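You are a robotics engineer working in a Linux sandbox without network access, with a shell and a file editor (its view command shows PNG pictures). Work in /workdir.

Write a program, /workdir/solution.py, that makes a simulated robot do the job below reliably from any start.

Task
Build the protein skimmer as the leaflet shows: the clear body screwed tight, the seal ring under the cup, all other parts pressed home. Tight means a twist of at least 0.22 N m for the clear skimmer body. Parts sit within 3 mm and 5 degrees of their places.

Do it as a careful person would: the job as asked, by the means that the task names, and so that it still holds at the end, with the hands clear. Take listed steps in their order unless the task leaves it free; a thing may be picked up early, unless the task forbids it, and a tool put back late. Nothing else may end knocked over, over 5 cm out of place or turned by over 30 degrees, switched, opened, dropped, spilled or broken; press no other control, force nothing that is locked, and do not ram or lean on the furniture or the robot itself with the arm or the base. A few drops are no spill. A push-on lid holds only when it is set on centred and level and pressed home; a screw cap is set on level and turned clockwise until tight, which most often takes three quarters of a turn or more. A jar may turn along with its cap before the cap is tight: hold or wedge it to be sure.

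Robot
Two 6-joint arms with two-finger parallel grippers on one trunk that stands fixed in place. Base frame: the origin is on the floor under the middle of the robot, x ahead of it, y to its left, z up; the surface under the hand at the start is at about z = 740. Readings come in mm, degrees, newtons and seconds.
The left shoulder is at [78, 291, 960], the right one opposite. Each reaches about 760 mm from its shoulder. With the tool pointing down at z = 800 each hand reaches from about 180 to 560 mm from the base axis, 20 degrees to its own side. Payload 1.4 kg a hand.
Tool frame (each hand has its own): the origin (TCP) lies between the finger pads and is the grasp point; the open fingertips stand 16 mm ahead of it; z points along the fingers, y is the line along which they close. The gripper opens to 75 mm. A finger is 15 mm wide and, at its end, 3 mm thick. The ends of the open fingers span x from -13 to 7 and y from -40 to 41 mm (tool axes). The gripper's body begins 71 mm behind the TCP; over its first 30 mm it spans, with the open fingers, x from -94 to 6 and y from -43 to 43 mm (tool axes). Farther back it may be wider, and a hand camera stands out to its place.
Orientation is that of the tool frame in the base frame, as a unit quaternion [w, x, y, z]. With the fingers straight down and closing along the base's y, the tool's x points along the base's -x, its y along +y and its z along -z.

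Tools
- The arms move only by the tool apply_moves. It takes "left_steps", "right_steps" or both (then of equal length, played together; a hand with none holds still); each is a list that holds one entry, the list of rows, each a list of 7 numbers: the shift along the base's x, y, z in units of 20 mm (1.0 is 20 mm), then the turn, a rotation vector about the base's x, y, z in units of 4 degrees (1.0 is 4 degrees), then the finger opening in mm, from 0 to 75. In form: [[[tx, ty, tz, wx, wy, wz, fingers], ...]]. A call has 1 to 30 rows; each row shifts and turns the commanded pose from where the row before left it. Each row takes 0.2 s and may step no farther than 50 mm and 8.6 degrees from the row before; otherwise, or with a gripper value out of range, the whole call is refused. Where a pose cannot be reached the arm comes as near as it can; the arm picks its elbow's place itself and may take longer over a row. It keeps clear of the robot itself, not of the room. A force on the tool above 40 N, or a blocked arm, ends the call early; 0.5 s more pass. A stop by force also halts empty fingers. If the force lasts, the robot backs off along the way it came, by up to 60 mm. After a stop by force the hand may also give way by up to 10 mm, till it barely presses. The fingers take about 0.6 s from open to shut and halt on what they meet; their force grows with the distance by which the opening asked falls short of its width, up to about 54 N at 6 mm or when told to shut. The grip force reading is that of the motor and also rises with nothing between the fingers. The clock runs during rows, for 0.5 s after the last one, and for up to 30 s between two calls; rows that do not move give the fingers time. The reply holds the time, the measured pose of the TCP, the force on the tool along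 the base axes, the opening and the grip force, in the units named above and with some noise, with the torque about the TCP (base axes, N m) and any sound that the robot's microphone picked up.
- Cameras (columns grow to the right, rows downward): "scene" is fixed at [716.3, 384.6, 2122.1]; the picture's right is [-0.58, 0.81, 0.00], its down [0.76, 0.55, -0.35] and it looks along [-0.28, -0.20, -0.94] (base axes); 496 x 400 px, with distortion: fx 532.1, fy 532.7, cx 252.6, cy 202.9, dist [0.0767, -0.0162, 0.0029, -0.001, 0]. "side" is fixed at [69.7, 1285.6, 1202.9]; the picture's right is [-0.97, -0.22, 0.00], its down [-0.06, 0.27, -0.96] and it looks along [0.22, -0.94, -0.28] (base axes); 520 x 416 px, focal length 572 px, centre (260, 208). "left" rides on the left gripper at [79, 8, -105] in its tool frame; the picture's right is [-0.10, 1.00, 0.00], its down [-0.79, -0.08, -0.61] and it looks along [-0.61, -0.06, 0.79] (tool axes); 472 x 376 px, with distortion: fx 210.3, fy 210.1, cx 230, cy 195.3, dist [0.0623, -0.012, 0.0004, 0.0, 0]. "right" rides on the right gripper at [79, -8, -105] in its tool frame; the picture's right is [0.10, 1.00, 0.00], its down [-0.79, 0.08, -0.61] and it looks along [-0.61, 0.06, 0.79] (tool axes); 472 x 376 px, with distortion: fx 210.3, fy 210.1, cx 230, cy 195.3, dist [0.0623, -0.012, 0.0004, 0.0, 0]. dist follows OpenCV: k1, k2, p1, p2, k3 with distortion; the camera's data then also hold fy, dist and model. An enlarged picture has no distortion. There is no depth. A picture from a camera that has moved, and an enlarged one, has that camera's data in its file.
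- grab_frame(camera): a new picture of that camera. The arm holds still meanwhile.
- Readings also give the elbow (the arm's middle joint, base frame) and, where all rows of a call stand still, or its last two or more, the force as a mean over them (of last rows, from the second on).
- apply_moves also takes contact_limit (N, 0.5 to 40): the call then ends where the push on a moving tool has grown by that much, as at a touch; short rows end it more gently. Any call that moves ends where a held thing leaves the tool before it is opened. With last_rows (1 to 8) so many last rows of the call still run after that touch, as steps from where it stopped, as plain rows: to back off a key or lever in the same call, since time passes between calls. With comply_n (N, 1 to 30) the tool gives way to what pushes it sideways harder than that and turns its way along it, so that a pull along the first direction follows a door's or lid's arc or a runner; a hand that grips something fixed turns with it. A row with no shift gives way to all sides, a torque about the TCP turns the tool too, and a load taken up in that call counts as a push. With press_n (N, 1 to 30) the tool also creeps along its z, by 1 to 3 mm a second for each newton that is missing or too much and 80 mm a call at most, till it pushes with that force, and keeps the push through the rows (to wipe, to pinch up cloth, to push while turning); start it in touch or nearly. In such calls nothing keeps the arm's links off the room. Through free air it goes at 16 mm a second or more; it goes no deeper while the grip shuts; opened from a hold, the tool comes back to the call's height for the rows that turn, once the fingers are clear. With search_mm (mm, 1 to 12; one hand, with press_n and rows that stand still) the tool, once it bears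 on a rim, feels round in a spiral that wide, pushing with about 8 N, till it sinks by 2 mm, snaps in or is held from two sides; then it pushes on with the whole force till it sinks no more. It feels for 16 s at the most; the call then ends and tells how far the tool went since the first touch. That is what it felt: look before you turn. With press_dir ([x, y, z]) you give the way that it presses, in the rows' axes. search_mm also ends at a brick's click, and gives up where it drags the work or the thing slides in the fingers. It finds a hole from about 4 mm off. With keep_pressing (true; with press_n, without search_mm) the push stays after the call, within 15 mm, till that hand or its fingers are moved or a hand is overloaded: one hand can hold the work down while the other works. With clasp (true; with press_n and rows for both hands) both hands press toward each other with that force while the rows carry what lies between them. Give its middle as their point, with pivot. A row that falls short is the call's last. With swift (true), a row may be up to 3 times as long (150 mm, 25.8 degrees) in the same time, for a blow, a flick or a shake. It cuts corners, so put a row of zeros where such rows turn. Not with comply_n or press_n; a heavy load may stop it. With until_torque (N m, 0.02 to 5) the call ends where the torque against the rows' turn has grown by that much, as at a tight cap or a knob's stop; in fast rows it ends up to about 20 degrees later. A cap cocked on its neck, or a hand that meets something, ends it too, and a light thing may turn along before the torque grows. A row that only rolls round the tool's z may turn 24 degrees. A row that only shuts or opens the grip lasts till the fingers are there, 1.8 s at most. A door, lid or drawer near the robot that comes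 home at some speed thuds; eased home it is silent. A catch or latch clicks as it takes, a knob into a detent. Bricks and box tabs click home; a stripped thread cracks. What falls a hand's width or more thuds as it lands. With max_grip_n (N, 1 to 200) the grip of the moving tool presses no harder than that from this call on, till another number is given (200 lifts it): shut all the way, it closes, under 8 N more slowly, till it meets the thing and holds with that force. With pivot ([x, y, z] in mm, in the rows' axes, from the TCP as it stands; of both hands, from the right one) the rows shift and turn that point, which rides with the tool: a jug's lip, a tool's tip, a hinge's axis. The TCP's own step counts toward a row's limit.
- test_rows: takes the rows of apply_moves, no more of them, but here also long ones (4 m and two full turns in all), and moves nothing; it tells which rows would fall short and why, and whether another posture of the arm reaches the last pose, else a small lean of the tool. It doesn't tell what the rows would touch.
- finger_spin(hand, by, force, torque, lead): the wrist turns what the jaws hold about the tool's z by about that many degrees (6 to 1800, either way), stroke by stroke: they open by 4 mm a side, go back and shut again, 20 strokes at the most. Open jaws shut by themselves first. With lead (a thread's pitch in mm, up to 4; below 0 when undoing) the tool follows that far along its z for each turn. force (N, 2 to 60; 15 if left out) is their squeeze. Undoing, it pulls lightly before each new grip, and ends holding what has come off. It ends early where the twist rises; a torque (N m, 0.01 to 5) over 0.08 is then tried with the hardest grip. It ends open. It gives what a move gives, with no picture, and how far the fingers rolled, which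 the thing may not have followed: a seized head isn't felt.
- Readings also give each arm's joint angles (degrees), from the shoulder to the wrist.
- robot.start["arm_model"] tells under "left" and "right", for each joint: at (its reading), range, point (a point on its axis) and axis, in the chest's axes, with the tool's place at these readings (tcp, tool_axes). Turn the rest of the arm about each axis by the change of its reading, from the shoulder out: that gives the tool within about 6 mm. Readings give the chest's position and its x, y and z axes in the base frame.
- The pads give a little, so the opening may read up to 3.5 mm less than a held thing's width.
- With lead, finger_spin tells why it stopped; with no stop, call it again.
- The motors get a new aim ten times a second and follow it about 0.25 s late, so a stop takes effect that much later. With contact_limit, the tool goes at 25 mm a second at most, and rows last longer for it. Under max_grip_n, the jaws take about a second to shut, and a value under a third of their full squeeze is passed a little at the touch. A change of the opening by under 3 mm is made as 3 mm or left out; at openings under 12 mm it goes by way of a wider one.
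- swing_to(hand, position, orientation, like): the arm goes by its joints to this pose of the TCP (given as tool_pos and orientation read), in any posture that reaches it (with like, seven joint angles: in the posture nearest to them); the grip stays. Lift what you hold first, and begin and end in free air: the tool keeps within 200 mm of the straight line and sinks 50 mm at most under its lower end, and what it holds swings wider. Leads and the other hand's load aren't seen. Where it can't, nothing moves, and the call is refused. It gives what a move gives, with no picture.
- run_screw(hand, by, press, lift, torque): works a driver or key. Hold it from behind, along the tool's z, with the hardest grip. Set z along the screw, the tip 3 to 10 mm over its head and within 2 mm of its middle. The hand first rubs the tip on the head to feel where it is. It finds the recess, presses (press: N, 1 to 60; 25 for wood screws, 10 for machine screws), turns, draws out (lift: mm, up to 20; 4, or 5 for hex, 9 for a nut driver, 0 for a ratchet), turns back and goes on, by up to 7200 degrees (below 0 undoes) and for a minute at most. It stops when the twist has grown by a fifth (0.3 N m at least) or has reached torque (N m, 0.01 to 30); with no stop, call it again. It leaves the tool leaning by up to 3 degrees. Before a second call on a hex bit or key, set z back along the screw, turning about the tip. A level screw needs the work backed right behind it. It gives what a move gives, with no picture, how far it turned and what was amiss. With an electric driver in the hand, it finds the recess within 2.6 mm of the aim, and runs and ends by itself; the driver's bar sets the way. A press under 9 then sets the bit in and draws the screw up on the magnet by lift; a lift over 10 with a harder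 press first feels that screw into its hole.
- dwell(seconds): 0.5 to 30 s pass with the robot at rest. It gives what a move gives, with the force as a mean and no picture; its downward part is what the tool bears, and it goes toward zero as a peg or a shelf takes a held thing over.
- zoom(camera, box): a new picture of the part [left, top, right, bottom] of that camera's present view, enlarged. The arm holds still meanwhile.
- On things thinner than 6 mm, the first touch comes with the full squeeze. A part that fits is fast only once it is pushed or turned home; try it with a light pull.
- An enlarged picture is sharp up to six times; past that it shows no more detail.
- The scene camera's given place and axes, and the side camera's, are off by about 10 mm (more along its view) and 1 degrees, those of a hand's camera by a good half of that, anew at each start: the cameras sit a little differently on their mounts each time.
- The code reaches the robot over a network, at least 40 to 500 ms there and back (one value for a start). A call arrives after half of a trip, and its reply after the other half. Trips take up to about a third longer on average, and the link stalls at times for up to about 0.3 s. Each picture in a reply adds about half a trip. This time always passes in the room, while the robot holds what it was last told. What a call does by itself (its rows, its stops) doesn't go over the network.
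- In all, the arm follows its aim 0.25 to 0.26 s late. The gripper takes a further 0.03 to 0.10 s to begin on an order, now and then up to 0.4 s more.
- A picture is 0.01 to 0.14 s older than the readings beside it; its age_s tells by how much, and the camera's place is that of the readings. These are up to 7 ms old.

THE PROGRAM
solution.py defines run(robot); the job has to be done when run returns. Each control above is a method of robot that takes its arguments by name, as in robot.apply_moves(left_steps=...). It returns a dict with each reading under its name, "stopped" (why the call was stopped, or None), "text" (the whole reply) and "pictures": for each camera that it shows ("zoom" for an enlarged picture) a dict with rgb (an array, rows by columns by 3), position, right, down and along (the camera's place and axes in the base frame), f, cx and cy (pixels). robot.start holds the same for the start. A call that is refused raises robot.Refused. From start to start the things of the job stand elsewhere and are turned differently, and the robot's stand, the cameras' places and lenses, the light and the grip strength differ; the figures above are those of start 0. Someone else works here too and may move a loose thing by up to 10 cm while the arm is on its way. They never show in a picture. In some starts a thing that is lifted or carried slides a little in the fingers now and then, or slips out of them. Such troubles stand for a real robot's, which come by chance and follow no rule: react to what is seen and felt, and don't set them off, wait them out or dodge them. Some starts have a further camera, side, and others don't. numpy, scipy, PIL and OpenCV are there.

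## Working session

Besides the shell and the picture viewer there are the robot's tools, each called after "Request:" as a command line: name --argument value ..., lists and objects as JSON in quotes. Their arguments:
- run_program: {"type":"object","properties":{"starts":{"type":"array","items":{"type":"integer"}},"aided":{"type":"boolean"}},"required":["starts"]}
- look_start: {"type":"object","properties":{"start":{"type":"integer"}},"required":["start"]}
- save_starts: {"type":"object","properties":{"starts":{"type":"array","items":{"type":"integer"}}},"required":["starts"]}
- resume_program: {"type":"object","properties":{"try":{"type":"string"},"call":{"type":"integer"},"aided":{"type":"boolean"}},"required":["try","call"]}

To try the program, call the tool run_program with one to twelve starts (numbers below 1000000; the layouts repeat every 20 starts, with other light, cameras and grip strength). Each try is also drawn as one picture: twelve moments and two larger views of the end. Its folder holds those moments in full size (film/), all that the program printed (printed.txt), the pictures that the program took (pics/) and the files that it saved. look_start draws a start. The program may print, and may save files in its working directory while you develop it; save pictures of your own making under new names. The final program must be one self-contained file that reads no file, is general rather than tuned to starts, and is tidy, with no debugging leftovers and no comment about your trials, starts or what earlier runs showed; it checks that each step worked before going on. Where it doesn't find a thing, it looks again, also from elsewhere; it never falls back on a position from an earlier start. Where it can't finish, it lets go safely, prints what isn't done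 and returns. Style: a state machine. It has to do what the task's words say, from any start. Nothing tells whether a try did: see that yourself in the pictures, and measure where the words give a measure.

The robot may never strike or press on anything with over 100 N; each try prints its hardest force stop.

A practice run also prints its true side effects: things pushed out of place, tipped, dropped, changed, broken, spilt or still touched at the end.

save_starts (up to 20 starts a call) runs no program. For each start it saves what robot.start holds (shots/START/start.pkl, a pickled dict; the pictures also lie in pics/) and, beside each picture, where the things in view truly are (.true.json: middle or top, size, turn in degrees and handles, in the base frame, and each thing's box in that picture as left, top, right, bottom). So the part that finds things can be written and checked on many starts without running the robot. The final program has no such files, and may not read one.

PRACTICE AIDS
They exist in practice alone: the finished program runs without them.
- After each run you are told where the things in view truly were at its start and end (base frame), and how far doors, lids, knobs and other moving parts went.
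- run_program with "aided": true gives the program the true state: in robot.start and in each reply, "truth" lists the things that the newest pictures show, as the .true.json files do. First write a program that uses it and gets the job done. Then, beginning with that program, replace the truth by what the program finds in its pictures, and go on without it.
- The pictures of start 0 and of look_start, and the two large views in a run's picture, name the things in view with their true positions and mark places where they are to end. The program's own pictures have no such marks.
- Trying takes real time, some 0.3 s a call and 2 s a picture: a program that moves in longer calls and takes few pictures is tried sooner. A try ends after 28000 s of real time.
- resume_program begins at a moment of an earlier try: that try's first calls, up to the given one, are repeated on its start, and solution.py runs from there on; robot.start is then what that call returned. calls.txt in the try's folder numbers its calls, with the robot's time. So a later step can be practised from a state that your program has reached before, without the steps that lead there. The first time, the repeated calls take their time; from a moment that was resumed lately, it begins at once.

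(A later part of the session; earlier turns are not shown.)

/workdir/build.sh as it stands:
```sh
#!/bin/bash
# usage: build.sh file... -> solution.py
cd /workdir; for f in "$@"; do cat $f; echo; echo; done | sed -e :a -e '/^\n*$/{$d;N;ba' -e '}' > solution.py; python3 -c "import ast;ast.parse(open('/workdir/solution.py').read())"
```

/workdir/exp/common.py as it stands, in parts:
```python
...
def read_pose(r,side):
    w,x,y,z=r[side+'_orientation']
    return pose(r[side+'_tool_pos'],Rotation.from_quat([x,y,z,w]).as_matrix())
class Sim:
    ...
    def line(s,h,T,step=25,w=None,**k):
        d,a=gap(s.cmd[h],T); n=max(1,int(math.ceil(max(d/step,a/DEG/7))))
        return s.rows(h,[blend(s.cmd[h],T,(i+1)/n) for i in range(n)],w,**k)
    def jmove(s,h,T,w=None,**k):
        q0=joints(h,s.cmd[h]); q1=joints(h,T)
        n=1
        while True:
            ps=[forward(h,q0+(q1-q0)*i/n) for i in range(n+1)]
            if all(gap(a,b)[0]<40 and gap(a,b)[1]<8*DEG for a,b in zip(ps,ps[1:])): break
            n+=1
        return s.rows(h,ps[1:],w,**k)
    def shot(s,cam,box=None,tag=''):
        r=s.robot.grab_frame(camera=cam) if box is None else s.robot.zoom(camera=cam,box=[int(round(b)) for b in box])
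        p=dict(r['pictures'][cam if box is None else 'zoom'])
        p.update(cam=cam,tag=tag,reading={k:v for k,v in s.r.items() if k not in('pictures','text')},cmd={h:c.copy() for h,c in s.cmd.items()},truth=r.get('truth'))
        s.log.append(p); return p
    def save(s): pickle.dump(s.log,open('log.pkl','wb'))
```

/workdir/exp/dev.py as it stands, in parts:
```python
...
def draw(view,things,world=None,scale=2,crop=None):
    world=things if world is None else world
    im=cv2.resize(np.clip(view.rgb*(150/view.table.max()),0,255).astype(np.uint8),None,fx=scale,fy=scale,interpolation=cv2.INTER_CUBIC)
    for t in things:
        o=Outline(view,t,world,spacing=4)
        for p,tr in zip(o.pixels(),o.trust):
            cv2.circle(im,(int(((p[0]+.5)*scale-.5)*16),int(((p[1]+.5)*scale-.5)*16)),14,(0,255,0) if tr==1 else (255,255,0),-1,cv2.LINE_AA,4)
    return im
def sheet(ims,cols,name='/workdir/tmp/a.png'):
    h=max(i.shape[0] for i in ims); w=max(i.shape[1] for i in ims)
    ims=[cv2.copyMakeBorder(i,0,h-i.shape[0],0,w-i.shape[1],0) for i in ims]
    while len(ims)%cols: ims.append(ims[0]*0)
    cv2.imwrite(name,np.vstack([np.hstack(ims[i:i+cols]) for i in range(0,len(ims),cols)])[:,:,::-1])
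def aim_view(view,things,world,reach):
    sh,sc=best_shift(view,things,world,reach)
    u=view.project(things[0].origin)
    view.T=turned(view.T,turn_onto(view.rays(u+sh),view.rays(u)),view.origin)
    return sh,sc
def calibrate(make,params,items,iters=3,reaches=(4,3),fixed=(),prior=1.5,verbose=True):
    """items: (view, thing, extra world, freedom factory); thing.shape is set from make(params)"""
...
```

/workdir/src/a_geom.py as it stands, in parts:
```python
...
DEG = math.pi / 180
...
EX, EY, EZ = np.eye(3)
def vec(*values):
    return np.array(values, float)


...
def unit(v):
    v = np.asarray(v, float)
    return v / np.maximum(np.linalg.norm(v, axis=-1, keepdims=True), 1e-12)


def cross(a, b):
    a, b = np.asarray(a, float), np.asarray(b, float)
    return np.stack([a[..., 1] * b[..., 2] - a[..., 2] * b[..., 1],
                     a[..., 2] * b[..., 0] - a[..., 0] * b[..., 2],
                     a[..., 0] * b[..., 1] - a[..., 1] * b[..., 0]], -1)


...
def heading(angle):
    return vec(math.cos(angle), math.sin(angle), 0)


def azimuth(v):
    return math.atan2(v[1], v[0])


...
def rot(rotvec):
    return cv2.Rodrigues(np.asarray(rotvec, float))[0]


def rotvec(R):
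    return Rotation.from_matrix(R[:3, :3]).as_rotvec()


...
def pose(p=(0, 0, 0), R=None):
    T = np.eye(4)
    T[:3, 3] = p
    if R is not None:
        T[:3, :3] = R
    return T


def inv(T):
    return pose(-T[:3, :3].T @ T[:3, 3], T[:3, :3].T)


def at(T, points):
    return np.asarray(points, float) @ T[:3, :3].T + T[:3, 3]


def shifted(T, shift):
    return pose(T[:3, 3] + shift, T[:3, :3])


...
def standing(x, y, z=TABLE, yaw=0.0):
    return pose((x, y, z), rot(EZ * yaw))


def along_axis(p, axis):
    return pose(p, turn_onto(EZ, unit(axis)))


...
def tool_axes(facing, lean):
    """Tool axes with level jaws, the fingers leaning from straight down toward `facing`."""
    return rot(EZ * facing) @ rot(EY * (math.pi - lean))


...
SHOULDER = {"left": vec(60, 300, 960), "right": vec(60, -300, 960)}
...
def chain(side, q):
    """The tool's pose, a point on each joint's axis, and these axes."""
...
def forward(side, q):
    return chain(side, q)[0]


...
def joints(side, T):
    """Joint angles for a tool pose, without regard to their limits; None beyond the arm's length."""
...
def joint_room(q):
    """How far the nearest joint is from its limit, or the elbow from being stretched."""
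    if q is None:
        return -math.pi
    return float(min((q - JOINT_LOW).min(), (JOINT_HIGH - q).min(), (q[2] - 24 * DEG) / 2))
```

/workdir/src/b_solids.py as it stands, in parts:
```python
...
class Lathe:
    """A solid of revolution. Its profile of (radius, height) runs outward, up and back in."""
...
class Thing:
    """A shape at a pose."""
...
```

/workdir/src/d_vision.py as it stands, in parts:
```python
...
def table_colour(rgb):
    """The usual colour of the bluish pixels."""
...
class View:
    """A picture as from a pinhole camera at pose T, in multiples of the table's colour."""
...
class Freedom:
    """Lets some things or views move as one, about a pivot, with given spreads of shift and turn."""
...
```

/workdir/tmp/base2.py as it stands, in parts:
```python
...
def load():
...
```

View /workdir/tmp/a.png

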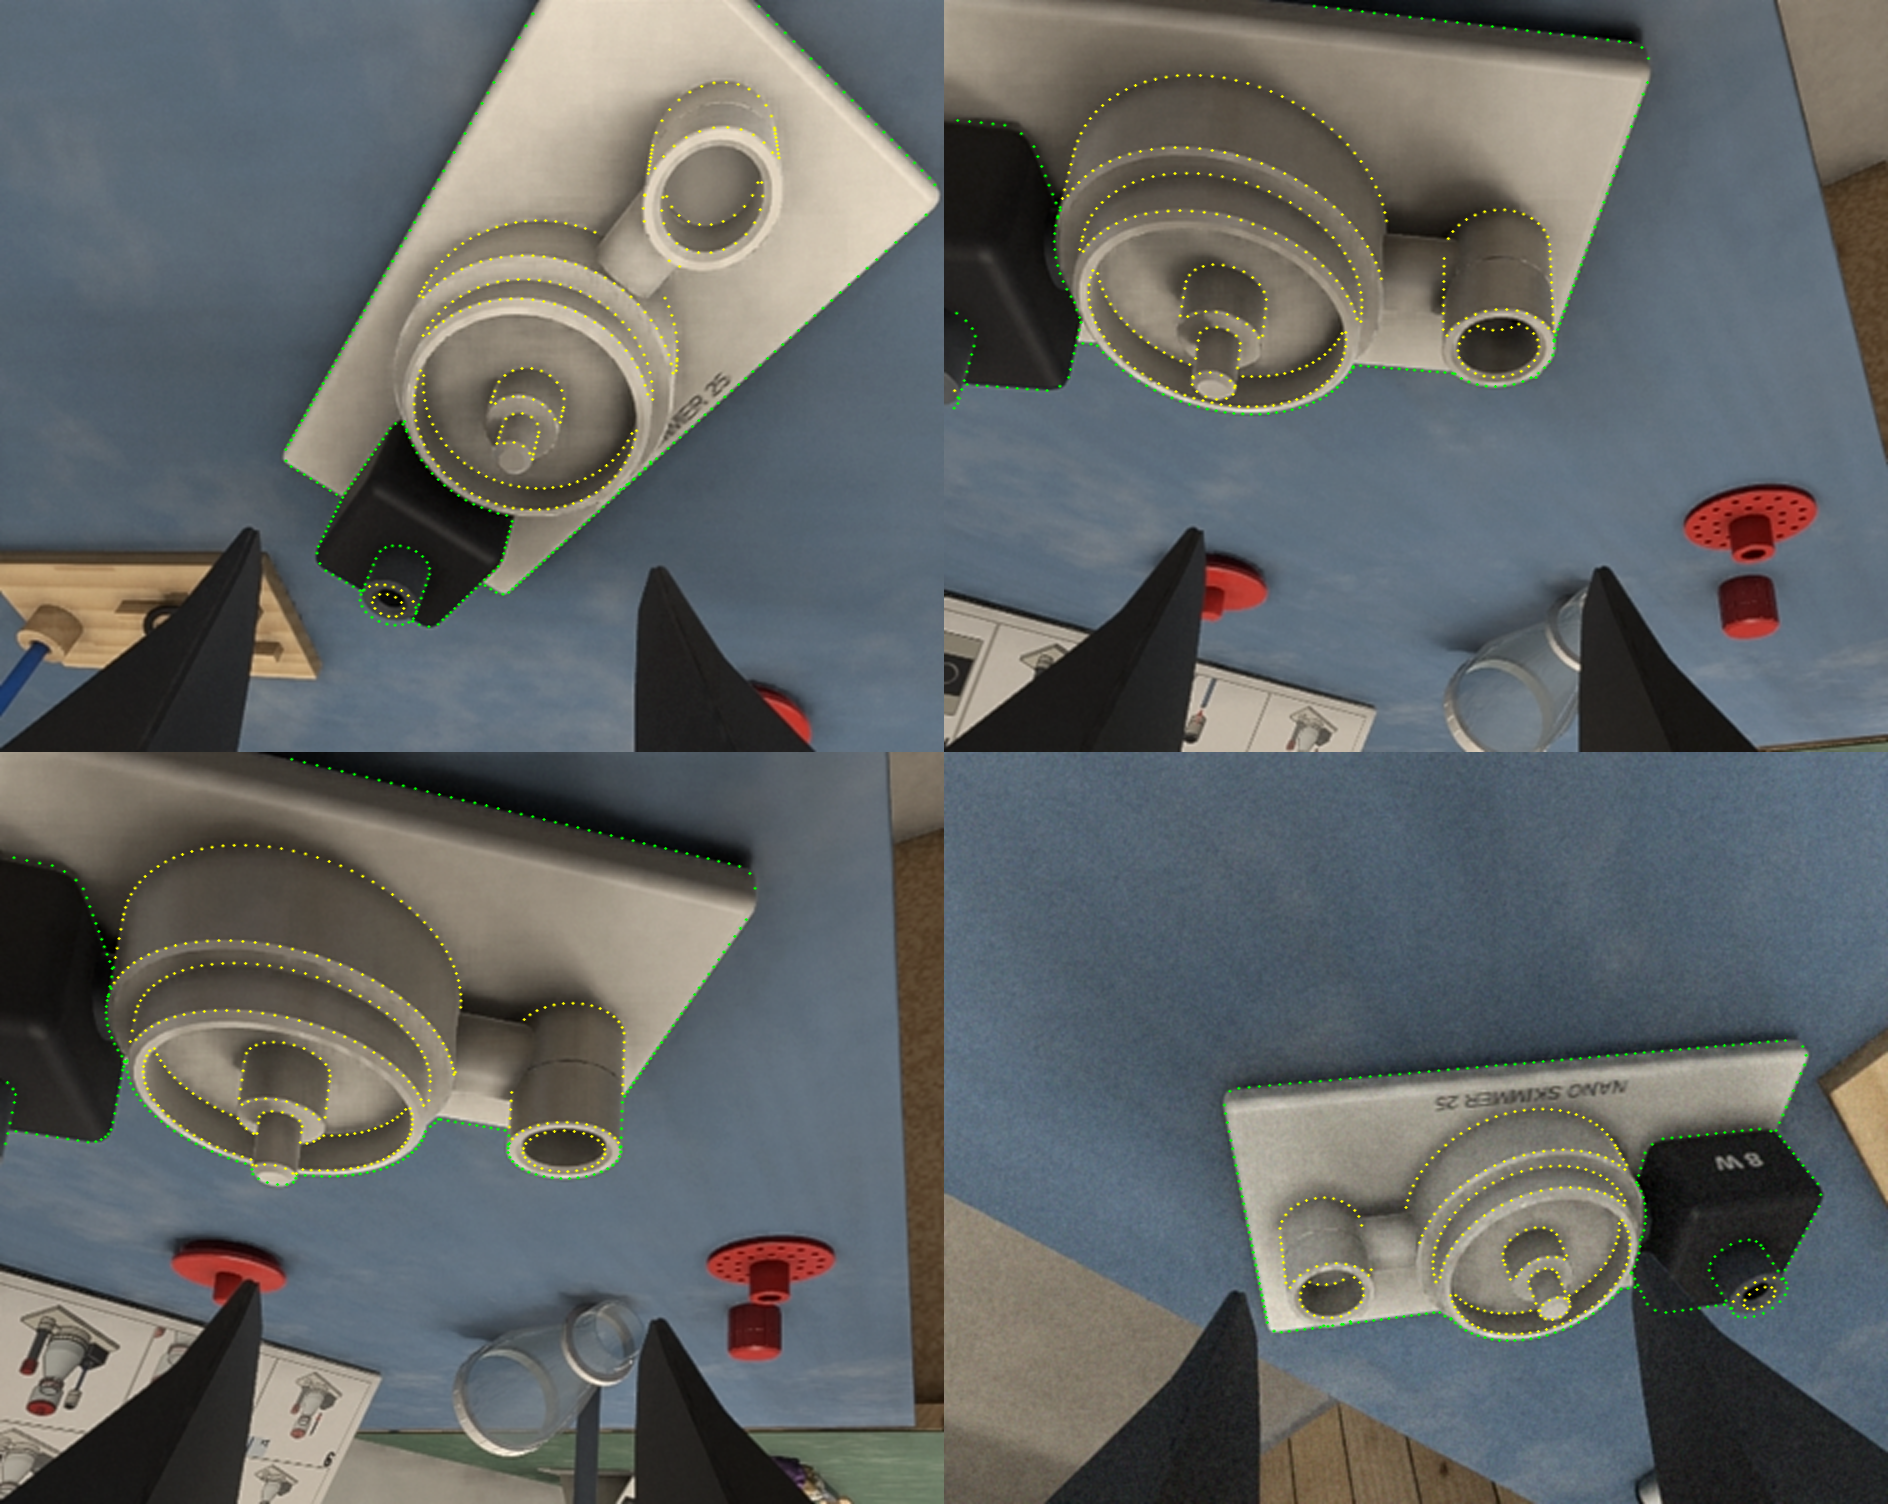

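```bash
cd /workdir; cat > tmp/kin.py <<'E'
exec(open('/workdir/exp/dev.py').read())
from scipy.optimize import least_squares
D=pickle.load(open(sys.argv[1],'rb'))
def grav(h,q):
    T,pts,ax=chain(h,q)
    masses=[((pts[1]+pts[2])/2,1.2,1),((pts[2]+pts[3])/2,1.0,2),(pts[4],0.5,3),(at(T,vec(-40,0,-100)),0.8,5)]
    return np.array([sum(ax[j]@cross(c-pts[j],-EZ*9.81*m)/1000 for c,m,last in masses if j<=last) for j in range(6)])
for h in ('right','left'):
    d=[x for x in D if x[0]==h][1:]
    qs=[joints(h,read_pose(x[3],h)) for x in d]; qc=[joints(h,x[4][h]) for x in d]
    C=[inv(read_pose(x[3],h))@x[2] for x in d]
    G=[grav(h,q) for q in qs]
    def res(p,mode):
        out=[]
        for x,q,c,g,qq in zip(d,qs,C,G,qc):
            dq=p[:6]*DEG
            if mode>=1: dq=dq+p[12:18]*g*DEG
            if mode>=2: dq=dq+p[18:24]*np.tanh(g/0.1)*DEG
            if mode>=3: dq=dq+p[24:30]*np.tanh((q-qq)/(0.2*DEG))*DEG
            T=forward(h,q+dq)@pose(p[6:9],rot(p[9:12]*DEG))@c
            X=x[1]; tc=inv(c)
            out+=[*((X@tc)[:3,3]-(T@tc)[:3,3]),*(rotvec(X[:3,:3]@T[:3,:3].T)/DEG*3)]
        return np.r_[out,p[:6]/4,p[6:9]/5,p[9:12]/0.6,p[12:]/1]
    for mode in range(4):
        r=least_squares(res,np.zeros(30),args=(mode,))
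        e=r.fun[:-30].reshape(-1,6); print(h,mode,'rms pos',e[:,:3].std(0),'deg',e[:,3:].std(0)/3,'\n    off',r.x[:6],'cam',r.x[6:12],'\n    sag',r.x[12:18],'play',r.x[18:24],'fr',r.x[24:])
E
python3 tmp/kin.py tmp/kin4.pkl
```

```text
right 0 rms pos [2.45 2.25 3.26] deg [0.32 0.52 0.22] 
    off [-1.36  2.56 -2.84  5.02 -0.4   0.79] cam [ 3.91  1.87 -4.38 -1.06  0.13 -0.  ] 
    sag [0. 0. 0. 0. 0. 0.] play [0. 0. 0. 0. 0. 0.] fr [0. 0. 0. 0. 0. 0.]
right 1 rms pos [1.14 1.9  0.64] deg [0.49 0.44 0.23] 
    off [-1.42  5.06 -4.17  5.08 -0.28  0.69] cam [ 4.04  2.02 -4.72 -1.02  0.08 -0.01] 
    sag [ 0.   -0.27  0.18  0.61 -1.96  0.01] play [0. 0. 0. 0. 0. 0.] fr [0. 0. 0. 0. 0. 0.]
right 2 rms pos [1.11 1.94 0.6 ] deg [0.48 0.44 0.24] 
    off [-1.42  4.88 -3.25  5.   -0.29  0.69] cam [ 4.09  2.1  -5.04 -1.03  0.14 -0.01] 
    sag [-0.   -0.28  0.04  0.33 -1.63  0.01] play [ 0.    0.3  -0.2   0.13 -0.14  0.07] fr [0. 0. 0. 0. 0. 0.]
right 3 rms pos [0.85 1.58 0.68] deg [0.43 0.34 0.21] 
    off [-1.43  5.05 -4.29  4.97 -0.24  0.71] cam [ 4.05  2.   -6.17 -1.01  0.08 -0.01] 
    sag [-0.   -0.28  0.27 -0.   -1.15 -0.  ] play [ 0.    0.32 -0.27  0.16 -0.26 -0.03] fr [ 0.32 -0.06 -0.18 -0.11  0.17  0.15]
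left 0 rms pos [0.67 0.77 1.74] deg [0.19 0.23 0.33] 
    off [ 0.17 -0.67  1.48 -1.57 -2.02  6.06] cam [ 1.44 -4.99 -9.55 -0.11 -0.04  0.19] 
    sag [0. 0. 0. 0. 0. 0.] play [0. 0. 0. 0. 0. 0.] fr [0. 0. 0. 0. 0. 0.]
left 1 rms pos [0.65 0.72 1.54] deg [0.19 0.16 0.35] 
    off [ 0.14 -1.85  3.58 -1.44 -2.04  6.05] cam [ 2.   -4.61 -7.78 -0.15 -0.02  0.19] 
    sag [-0.    0.09 -0.42  0.1   0.9   0.03] play [0. 0. 0. 0. 0. 0.] fr [0. 0. 0. 0. 0. 0.]
left 2 rms pos [0.66 0.7  1.53] deg [0.2  0.15 0.35] 
    off [ 0.14 -1.87  3.31 -1.15 -2.01  6.04] cam [ 2.   -4.6  -7.26 -0.14 -0.07  0.19] 
    sag [-0.    0.1  -0.41  0.23  0.14  0.02] play [-0.   -0.12  0.21 -0.27  0.22  0.21] fr [0. 0. 0. 0. 0. 0.]
left 3 rms pos [0.42 0.63 1.55] deg [0.22 0.13 0.31] 
    off [ 0.13 -1.27  2.58 -1.22 -2.01  6.04] cam [ 1.79 -4.52 -8.84 -0.17 -0.11  0.19] 
    sag [-0.    0.06 -0.26  0.02  0.22  0.02] play [-0.   -0.08  0.16 -0.25  0.28  0.24] fr [ 0.13 -0.02  0.07  0.05  0.01 -0.03]
```

```bash
cd /workdir; cat > exp/e2.py <<'E'
OFF={'left':vec(0.17,-0.67,1.48,-1.57,-2.02,6.06)*DEG,'right':vec(-1.36,2.56,-2.84,5.02,-0.4,0.79)*DEG}
def cmd_for(h,T):
    q=joints(h,T)
    return None if q is None or joint_room(q-OFF[h])<3*DEG else forward(h,q-OFF[h])
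def run(robot):
    s=Sim(robot)
    sp=robot.start['pictures']['side']; eye=sp['position']
    def zoom_at(cam,X,rad,tag,true=None):
        p=robot.start['pictures'][cam]
        C=pose(p['position'],np.column_stack([p['right'],p['down'],p['along']]))
        if cam in OFF: C=forward(cam,joints(cam,s.T(cam))+OFF[cam])@inv(read_pose(robot.start,cam))@C
        c=at(inv(C),X); u=p['cx']+p['f']*c[0]/c[2]; v=p['cy']+p['f']*c[1]/c[2]; r=p['f']*rad/c[2]
        H,W=p['rgb'].shape[:2]
        s.shot(cam,[max(0,u-r),max(0,v-r),min(W,u+r),min(H,v+r)],tag)
    h='left'; home=s.cmd[h].copy()
    X=vec(480,400,960)
    d=unit(X-eye)
    for name,y in (('alongy',-d),):
        z=unit(-EZ-y*(-EZ@y)); R=np.column_stack([cross(y,z),y,z])
        T=cmd_for(h,pose(X,R)); print(name,T is None)
        s.jmove(h,T); zoom_at('side',X-z*35-R[:,0]*30,75,name); zoom_at('side',X-z*100,200,name+'_wide')
    for name,x in (('alongx',-d),):
        z=unit(-EZ-x*(-EZ@x)); R=np.column_stack([x,cross(z,x),z])
        T=cmd_for(h,pose(X,R)); print(name,T is None)
        s.jmove(h,T); zoom_at('side',X-z*35,75,name); zoom_at('side',X-z*100,200,name+'_wide')
        s.shot(h,tag='own75')
        s.line(h,T,w=20); zoom_at('side',X-z*35,75,name+'20'); s.shot(h,tag='own20')
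        s.line(h,T,w=0); zoom_at('side',X-z*35,75,name+'0'); s.shot(h,tag='own0')
    s.jmove(h,home,w=75)
    rng=np.random.default_rng(2)
    for h,names in (('left',['grey drain pipe','red level knob','red bubble plate','clear skimmer body']),('right',['white air muffler','collection cup','blue air tube','black seal ring','red cup lid','skimmer base'])):
        home=s.cmd[h].copy()
        for name in names:
            up=shifted(s.cmd[h],EZ*0)
            for k in range(7):
                t=s.truth[name]; c=vec(*t['centre']); size=max(t['size'])
                f0=azimuth(c-SHOULDER[h])
                for tries in range(5000):
                    facing=f0+rng.uniform(-110,110)*DEG; lean=rng.uniform(-10,50)*DEG
                    R=tool_axes(facing,lean)@rot(EX*rng.uniform(-12,12)*DEG)
                    dist=rng.uniform(130,200+size*.4+tries*0.05)
                    look=unit(R@vec(-0.61,0,0.79)+R@vec(0.79,0,0.61)*0.3)
                    campos=c-look*dist
                    T=pose(campos-R@vec(79,0,-105),R)
                    zmin=885 if name in('grey drain pipe','blue air tube','black seal ring','collection cup','red cup lid') else 855
                    if T[2,3]>zmin and campos[2]>zmin-10 and T[0,3]<600 and cmd_for(h,T) is not None: break
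                else: print('no view',name); break
                if k==0: s.line(h,shifted(s.cmd[h],EZ*max(0,900-s.cmd[h][2,3])))
                s.jmove(h,cmd_for(h,T))
                s.shot(h,tag='full')
                for t in s.log[-1]['truth']: s.truth[t['name']]=t
                try: zoom_at(h,vec(*s.truth[name]['centre']),size*.55+12,name)
                except Exception as e: print(e)
        s.line(h,shifted(s.cmd[h],EZ*20))
        s.jmove(h,home)
    s.save()
E
./build.sh src/a_geom.py exp/common.py exp/e2.py
```

```text
(no output)
```

Request:
run_program --starts '[4]' --aided true

```text
start 4: the program ran to its end; ended at 268 s after 238 calls; force stops 0; side effects: none; picture: runs/005_start4/film.png
truly, at the start (base frame, mm): skimmer base middle [433.0, -98.0, 773.0], turned 140.0 degrees; black seal ring middle [568.0, -265.0, 761.0], turned -86.0 degrees; red bubble plate middle [357.0, 70.0, 750.0], turned 113.0 degrees; clear skimmer body middle [495.0, 140.0, 773.0], turned -146.0 degrees; collection cup middle [610.0, -559.0, 771.0], turned 111.0 degrees; red cup lid middle [616.0, -19.0, 753.0], turned 91.0 degrees; grey drain pipe middle [546.0, 332.0, 797.0], turned -74.0 degrees; red level knob middle [377.0, 150.0, 754.0], turned 29.0 degrees; blue air tube middle [573.0, -347.0, 800.0], turned -86.0 degrees; white air muffler middle [374.0, -437.0, 753.0], turned -169.0 degrees
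truly, at the end (base frame, mm): skimmer base middle [433.0, -98.0, 773.0], turned 140.0 degrees; black seal ring middle [568.0, -265.0, 761.0], turned -86.0 degrees; red bubble plate middle [357.0, 70.0, 750.0], turned 113.0 degrees; clear skimmer body middle [495.0, 140.0, 773.0], turned -146.0 degrees; collection cup middle [610.0, -559.0, 771.0], turned 111.0 degrees; red cup lid middle [616.0, -19.0, 753.0], turned 91.0 degrees; grey drain pipe middle [546.0, 332.0, 797.0], turned -74.0 degrees; red level knob middle [377.0, 150.0, 754.0], turned 29.0 degrees; blue air tube middle [573.0, -347.0, 800.0], turned -86.0 degrees; white air muffler middle [374.0, -437.0, 753.0], turned -169.0 degrees
alongy False
alongx False
```

```bash
cd /workdir; python3 - <<'E'
exec(open('/workdir/exp/dev.py').read())
L=pickle.load(open('runs/005_start4/log.pkl','rb'))
up=lambda im,s=1.0: cv2.resize(np.clip((im/255.)**0.6*255,0,255).astype(np.uint8),None,fx=s,fy=s,interpolation=cv2.INTER_CUBIC)
print([(p['tag'],p['reading']['left_width']) for p in L[:9]])
sheet([up(p['rgb'],1.2) for p in L[:9]],3)
ims=[]
for n in ['grey drain pipe','red level knob','red bubble plate','clear skimmer body','white air muffler','collection cup','blue air tube','black seal ring','red cup lid']:
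    ims+= [p['rgb'] for p in L if p['tag']==n][:2]
sheet([cv2.resize(i,None,fx=.8,fy=.8,interpolation=cv2.INTER_AREA) for i in ims],5,'tmp/b.png')
E
```

```text
[('alongy', 75.0), ('alongy_wide', 75.0), ('alongx', 75.0), ('alongx_wide', 75.0), ('own75', 75.0), ('alongx20', 20.4), ('own20', 20.4), ('alongx0', 0.0), ('own0', 0.0)]
```

View /workdir/tmp/a.png

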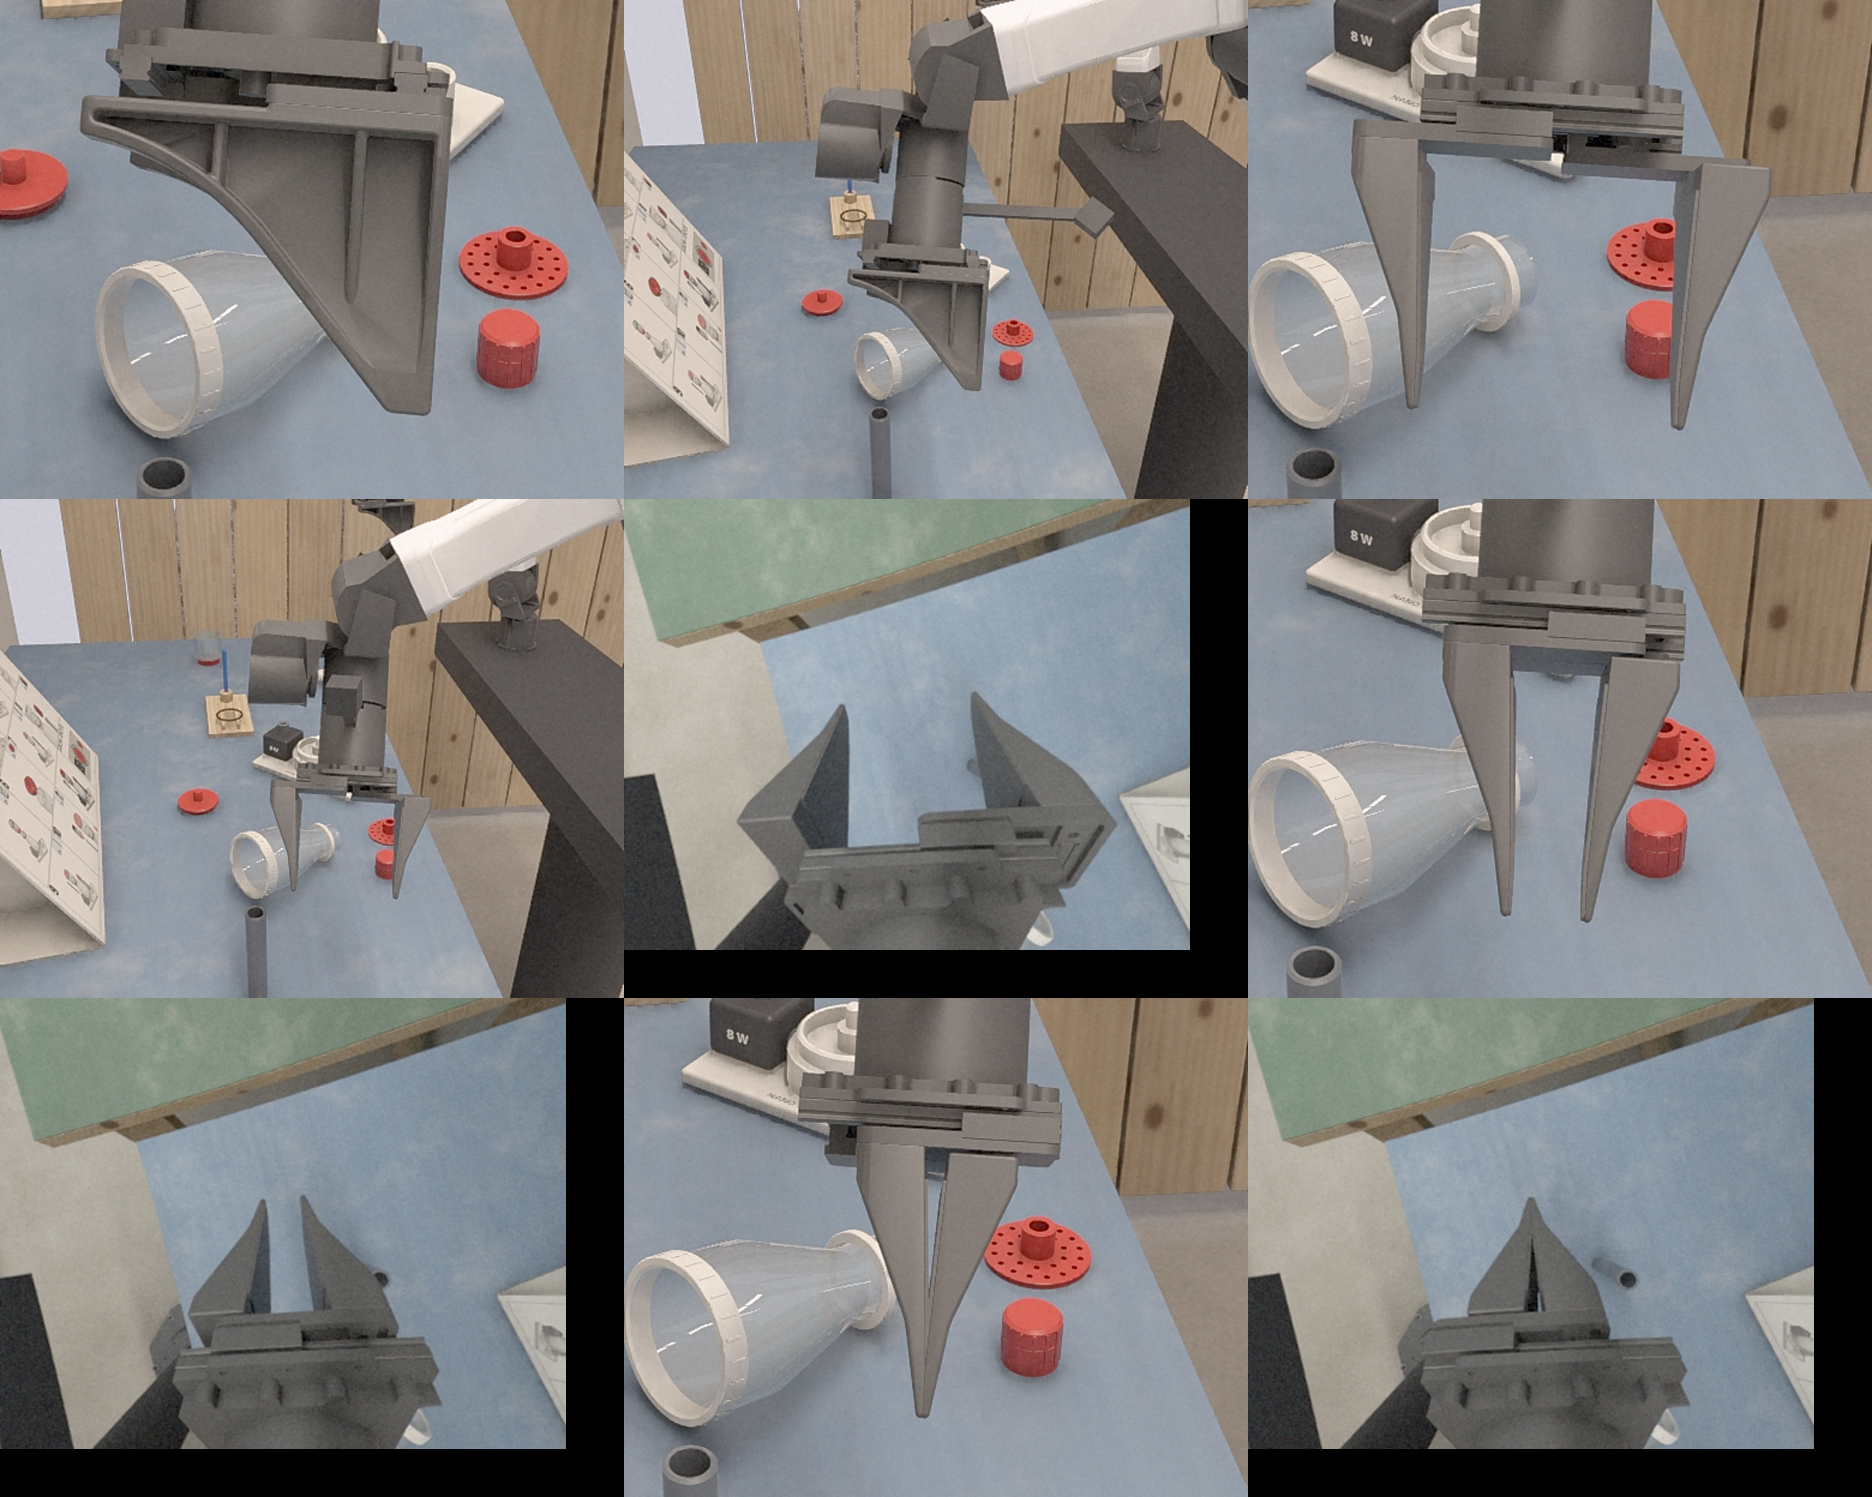

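View /workdir/tmp/b.png

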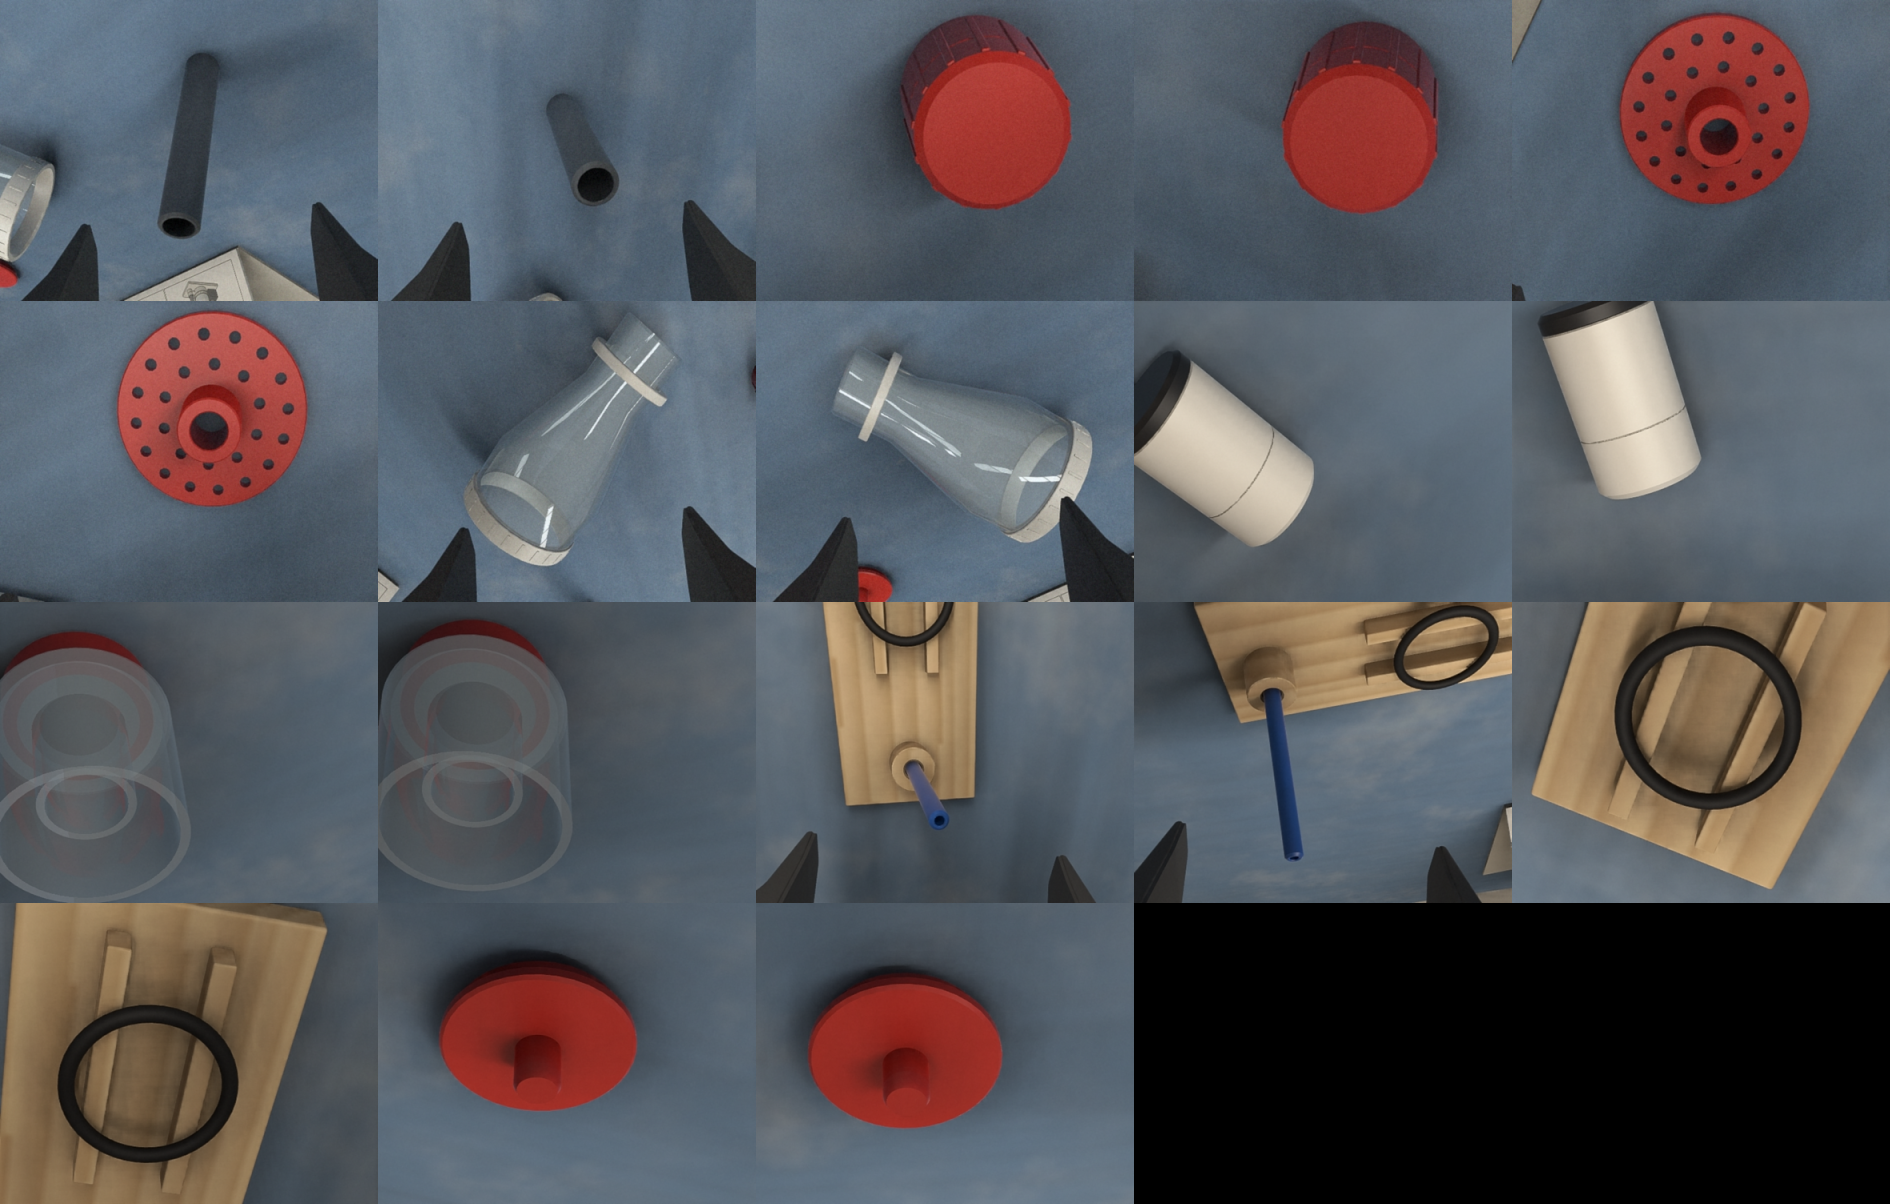

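```bash
cd /workdir; cat > tmp/parts.py <<'E'
exec(open('/workdir/exp/dev.py').read())
G=lambda p:type('G',(),p)
def m_pipe(p): g=G(p); return [Lathe(GREY,[(g.ri,0),(g.r,0),(g.r,115),(g.ri,115)])]
def m_knob(p): g=G(p); return [Lathe(RED,[(10.3,0),(g.r,0),(g.r,g.h-g.c),(g.r-g.c,g.h),(0,g.h),(0,20),(10.3,20)])]
def m_plate(p): g=G(p); return [Lathe(RED,[(g.ri,0),(g.r,0),(g.r,g.t),(g.rh,g.t),(g.rh,g.h),(g.ri,g.h)])]
def m_lid(p): g=G(p); return [Lathe(RED,[(0,0),(g.rp,0),(g.rp,g.z0),(g.r,g.z0),(g.r,g.z1),(g.rk,g.z1),(g.rk,g.h),(0,g.h)])]
def m_body(p): g=G(p); return [Lathe(WHITE,[(g.ci,0),(g.cr,0),(g.cr,g.ch),(g.ci,g.ch)]),Lathe(WHITE,[(g.fi,g.f0),(g.fr,g.f0),(g.fr,g.f1),(g.fi,g.f1)]),
    Lathe(CLEAR,[(g.r0-2.5,g.ch),(g.r0,g.ch),(g.r0,g.z0),(g.r1,g.z1),(g.nr,g.f0),(g.nr,g.h),(g.nr-2.5,g.h),(g.nr-2.5,g.f0),(g.r1-2.5,g.z1),(g.r0-2.5,g.z0)])]
def m_muff(p): g=G(p); return [Lathe(WHITE,[(4.2,0),(g.r-g.c,0),(g.r,g.c),(g.r,g.z),(4.2,g.z)]),Lathe(BLACK,[(0,g.z),(g.r2,g.z),(g.r3,g.h),(0,g.h)])]
def m_cup(p): g=G(p); return [Lathe(RED,[(g.ri,0),(g.rr,0),(g.rr,g.z0),(g.ri,g.z0)]),Lathe(CLEAR,[(g.r2,g.z0),(g.r,g.z0),(g.r,g.h),(g.r2,g.h)]),Lathe(CLEAR,[(g.r4,g.z0+3),(g.r3,g.z0+3),(g.r3,g.h2),(g.r4,g.h2)])]
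def torus(R,r): return [(R+r*math.sin(a),r-r*math.cos(a)) for a in np.linspace(0,2*math.pi,8,endpoint=False)]
def m_holder(p):
    g=G(p); return [box(WOOD,(-75,-38,0),(75,38,g.h)),box(WOOD,(g.x0,g.y0,g.h),(g.x1,g.y1,19)),box(WOOD,(g.x0,-g.y1,g.h),(g.x1,-g.y0,19)),
      Lathe(WOOD,[(g.bi,g.h),(g.br,g.h),(g.br,g.bz),(g.bi,g.bz)],pose((g.bx,0,0))),
      Lathe(BLUE,[(2,10),(g.tr,10),(g.tr,110),(2,110)],pose((g.bx,0,0))),Lathe(BLACK,[(g.ri,g.rz),(g.ro,g.rz),(g.ro,g.rz+g.rt),(g.ri,g.rz+g.rt)],pose((g.rx,0,0)))]
M={'grey drain pipe':(m_pipe,dict(r=10,ri=7.5),()),'red level knob':(m_knob,dict(r=14,h=27,c=1.5),('r',)),
 'red bubble plate':(m_plate,dict(r=28,t=3,rh=9,h=20,ri=5.2),('r',)),'red cup lid':(m_lid,dict(rp=27,z0=8,r=29.5,z1=12,rk=6,h=26),('r',)),
 'clear skimmer body':(m_body,dict(ci=34,cr=39,ch=12,fi=18,fr=25,f0=112,f1=117,r0=37,z0=35,r1=20,z1=100,nr=18,h=135),('cr',)),
 'white air muffler':(m_muff,dict(r=13,c=1,z=38,r2=13,r3=12,h=42),('r',)),'collection cup':(m_cup,dict(ri=19,rr=24,z0=12,r=29.5,r2=27,h=62,r3=15,r4=13,h2=45),('r',)),
 'skimmer parts holder':(m_holder,dict(h=10,x0=-62,x1=2,y0=8,y1=14,bi=5,br=12,bz=28,bx=52,tr=4,ri=20,ro=24,rz=20,rt=2,rx=-30),())}
def truth_pose(t,H):
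    R=rot(EZ*t['yaw']*DEG)
    c=vec(*t['centre'])
    return pose(c-R[:,2]*H/2,R)
CAL={'left':(vec(0.17,-0.67,1.48,-1.57,-2.02,6.06),vec(1.44,-4.99,-9.55,-0.11,-0.04,0.19)),'right':(vec(-1.36,2.56,-2.84,5.02,-0.4,0.79),vec(3.91,1.87,-4.38,-1.06,0.13,0))}
def cal_view(p,table):
    v=View(p,table); h=p['cam']; T=read_pose(p['reading'],h); o,m=CAL[h]
    v.T0=v.T.copy(); v.p=p
    v.T=forward(h,joints(h,T)+o*DEG)@pose(m[:3],rot(m[3:]*DEG))@inv(T)@v.T
    return v
if __name__=='__main__':
  L=pickle.load(open('runs/005_start4/log.pkl','rb'))
  ims=[]
  for name,(make,P,fixed) in M.items():
    if len(sys.argv)>1 and not any(a in name for a in sys.argv[1:]): continue
    items=[]
    for k,p in enumerate(L):
        if p['tag']!=name and not(name=='skimmer parts holder' and p['tag'] in('blue air tube','black seal ring')): continue
        v=cal_view(p,table_colour(L[k-1]['rgb']))
        if name=='skimmer parts holder': T=standing(570.2,-295,yaw=-86*DEG)
        else:
            t=[t for t in p['truth'] if t['name']==name][0]; T=truth_pose(t,t['size'][2])
            if t['tilt']:
                az={'clear skimmer body':124,'white air muffler':190}[name]*DEG+(math.pi if name[0]=='c' else 0)
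                az=(-146 if name[0]=='c' else -169)*DEG
                a=heading(az)*math.sin(t['tilt']*DEG)+EZ*math.cos(t['tilt']*DEG); T=along_axis(vec(*t['centre'])-a*t['size'][2]/2,a)
        b=Thing(make(P),T)
        sh=aim_view(v,[b],[b],50)
        mk=lambda v,t:Freedom([t],4,0.7*DEG if 'body' not in name and 'muff' not in name else 3*DEG)
        s=fit([(v,b)],[b],[mk(v,b)],(16,10,6)); print(name,sh,s)
        items.append((v,b,[],mk))
    calibrate(make,P,items,4,(10,8),fixed,prior=3,verbose=False)
    calibrate(make,P,items,4,(5,4),fixed,prior=3,verbose=False)
    ims+=[draw(items[i][0],[items[i][1]],scale=1) for i in ((1,4) if len(sys.argv)==1 else (1,2,4,5))]
  sheet(ims,4)
E
python3 tmp/parts.py | grep -v array
```

```text
{'r': 9.94, 'ri': 7.5}
weak []
{'r': 9.9, 'ri': 7.49}
weak []
{'r': 14, 'h': 26.29, 'c': 1.53}
weak [('h', 0.2)]
{'r': 14, 'h': 26.14, 'c': 1.53}
weak [('h', 0.2)]
{'r': 28, 't': 2.76, 'rh': 8.94, 'h': 18.78, 'ri': 5.27}
weak [('h', 0.16)]
{'r': 28, 't': 2.77, 'rh': 8.94, 'h': 18.74, 'ri': 5.28}
weak [('h', 0.16)]
{'rp': 26.23, 'z0': 9.62, 'r': 29.5, 'z1': 12.03, 'rk': 6.26, 'h': 28.4}
weak [('rp', 0.21), ('z0', 0.54), ('z1', 0.51), ('h', 0.52)]
{'rp': 25.63, 'z0': 10.28, 'r': 29.5, 'z1': 12.77, 'rk': 6.33, 'h': 29.23}
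weak [('rp', 0.23), ('z0', 0.55), ('z1', 0.53), ('h', 0.54)]
{'ci': 34.4, 'cr': 39, 'ch': 12.69, 'fi': 19.11, 'fr': 24.52, 'f0': 112.44, 'f1': 117.42, 'r0': 37.35, 'z0': 39.68, 'r1': 19.36, 'z1': 100.79, 'nr': 18.28, 'h': 135.61}
weak [('fi', 0.21), ('f0', 0.23), ('f1', 0.24), ('z0', 0.56), ('r1', 0.34), ('z1', 1.29), ('h', 0.26)]
{'ci': 34.3, 'cr': 39, 'ch': 12.76, 'fi': 19.28, 'fr': 24.48, 'f0': 112.28, 'f1': 117.27, 'r0': 37.32, 'z0': 42.53, 'r1': 19.19, 'z1': 100.12, 'nr': 18.35, 'h': 135.46}
weak [('fi', 0.19), ('f0', 0.23), ('f1', 0.24), ('z0', 0.36), ('r1', 0.26), ('z1', 0.9), ('h', 0.26)]
{'r': 13, 'c': 0.81, 'z': 40.02, 'r2': 13.03, 'r3': 12.82, 'h': 43.51}
weak [('c', 0.21), ('z', 0.35), ('h', 0.4)]
{'r': 13, 'c': 0.43, 'z': 40.61, 'r2': 13.01, 'r3': 12.6, 'h': 44.52}
weak [('z', 0.26), ('h', 0.27)]
{'ri': 18.88, 'rr': 24.71, 'z0': 11.13, 'r': 29.5, 'r2': 26.95, 'h': 61.01, 'r3': 15.11, 'r4': 13.06, 'h2': 44.14}
weak [('ri', 0.39), ('z0', 0.4), ('h', 0.43), ('h2', 0.42)]
{'ri': 18.71, 'rr': 24.78, 'z0': 11.09, 'r': 29.5, 'r2': 26.89, 'h': 61.0, 'r3': 15.21, 'r4': 13.07, 'h2': 44.2}
weak [('ri', 0.4), ('z0', 0.39), ('h', 0.42), ('h2', 0.41)]
{'h': 9.69, 'x0': -62.6, 'x1': 2.16, 'y0': 8.62, 'y1': 14.09, 'bi': 5.34, 'br': 11.65, 'bz': 27.88, 'bx': 52.09, 'tr': 3.81, 'ri': 19.63, 'ro': 23.83, 'rz': 20.42, 'rt': 1.43, 'rx': -30.0}
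weak [('x0', 0.26), ('x1', 0.24), ('bz', 0.21)]
{'h': 9.39, 'x0': -62.89, 'x1': 2.42, 'y0': 8.96, 'y1': 14.38, 'bi': 5.34, 'br': 11.64, 'bz': 27.7, 'bx': 52.07, 'tr': 3.81, 'ri': 19.48, 'ro': 23.95, 'rz': 20.48, 'rt': 0.65, 'rx': -30.01}
weak [('x0', 0.31), ('x1', 0.27), ('bz', 0.21)]
```

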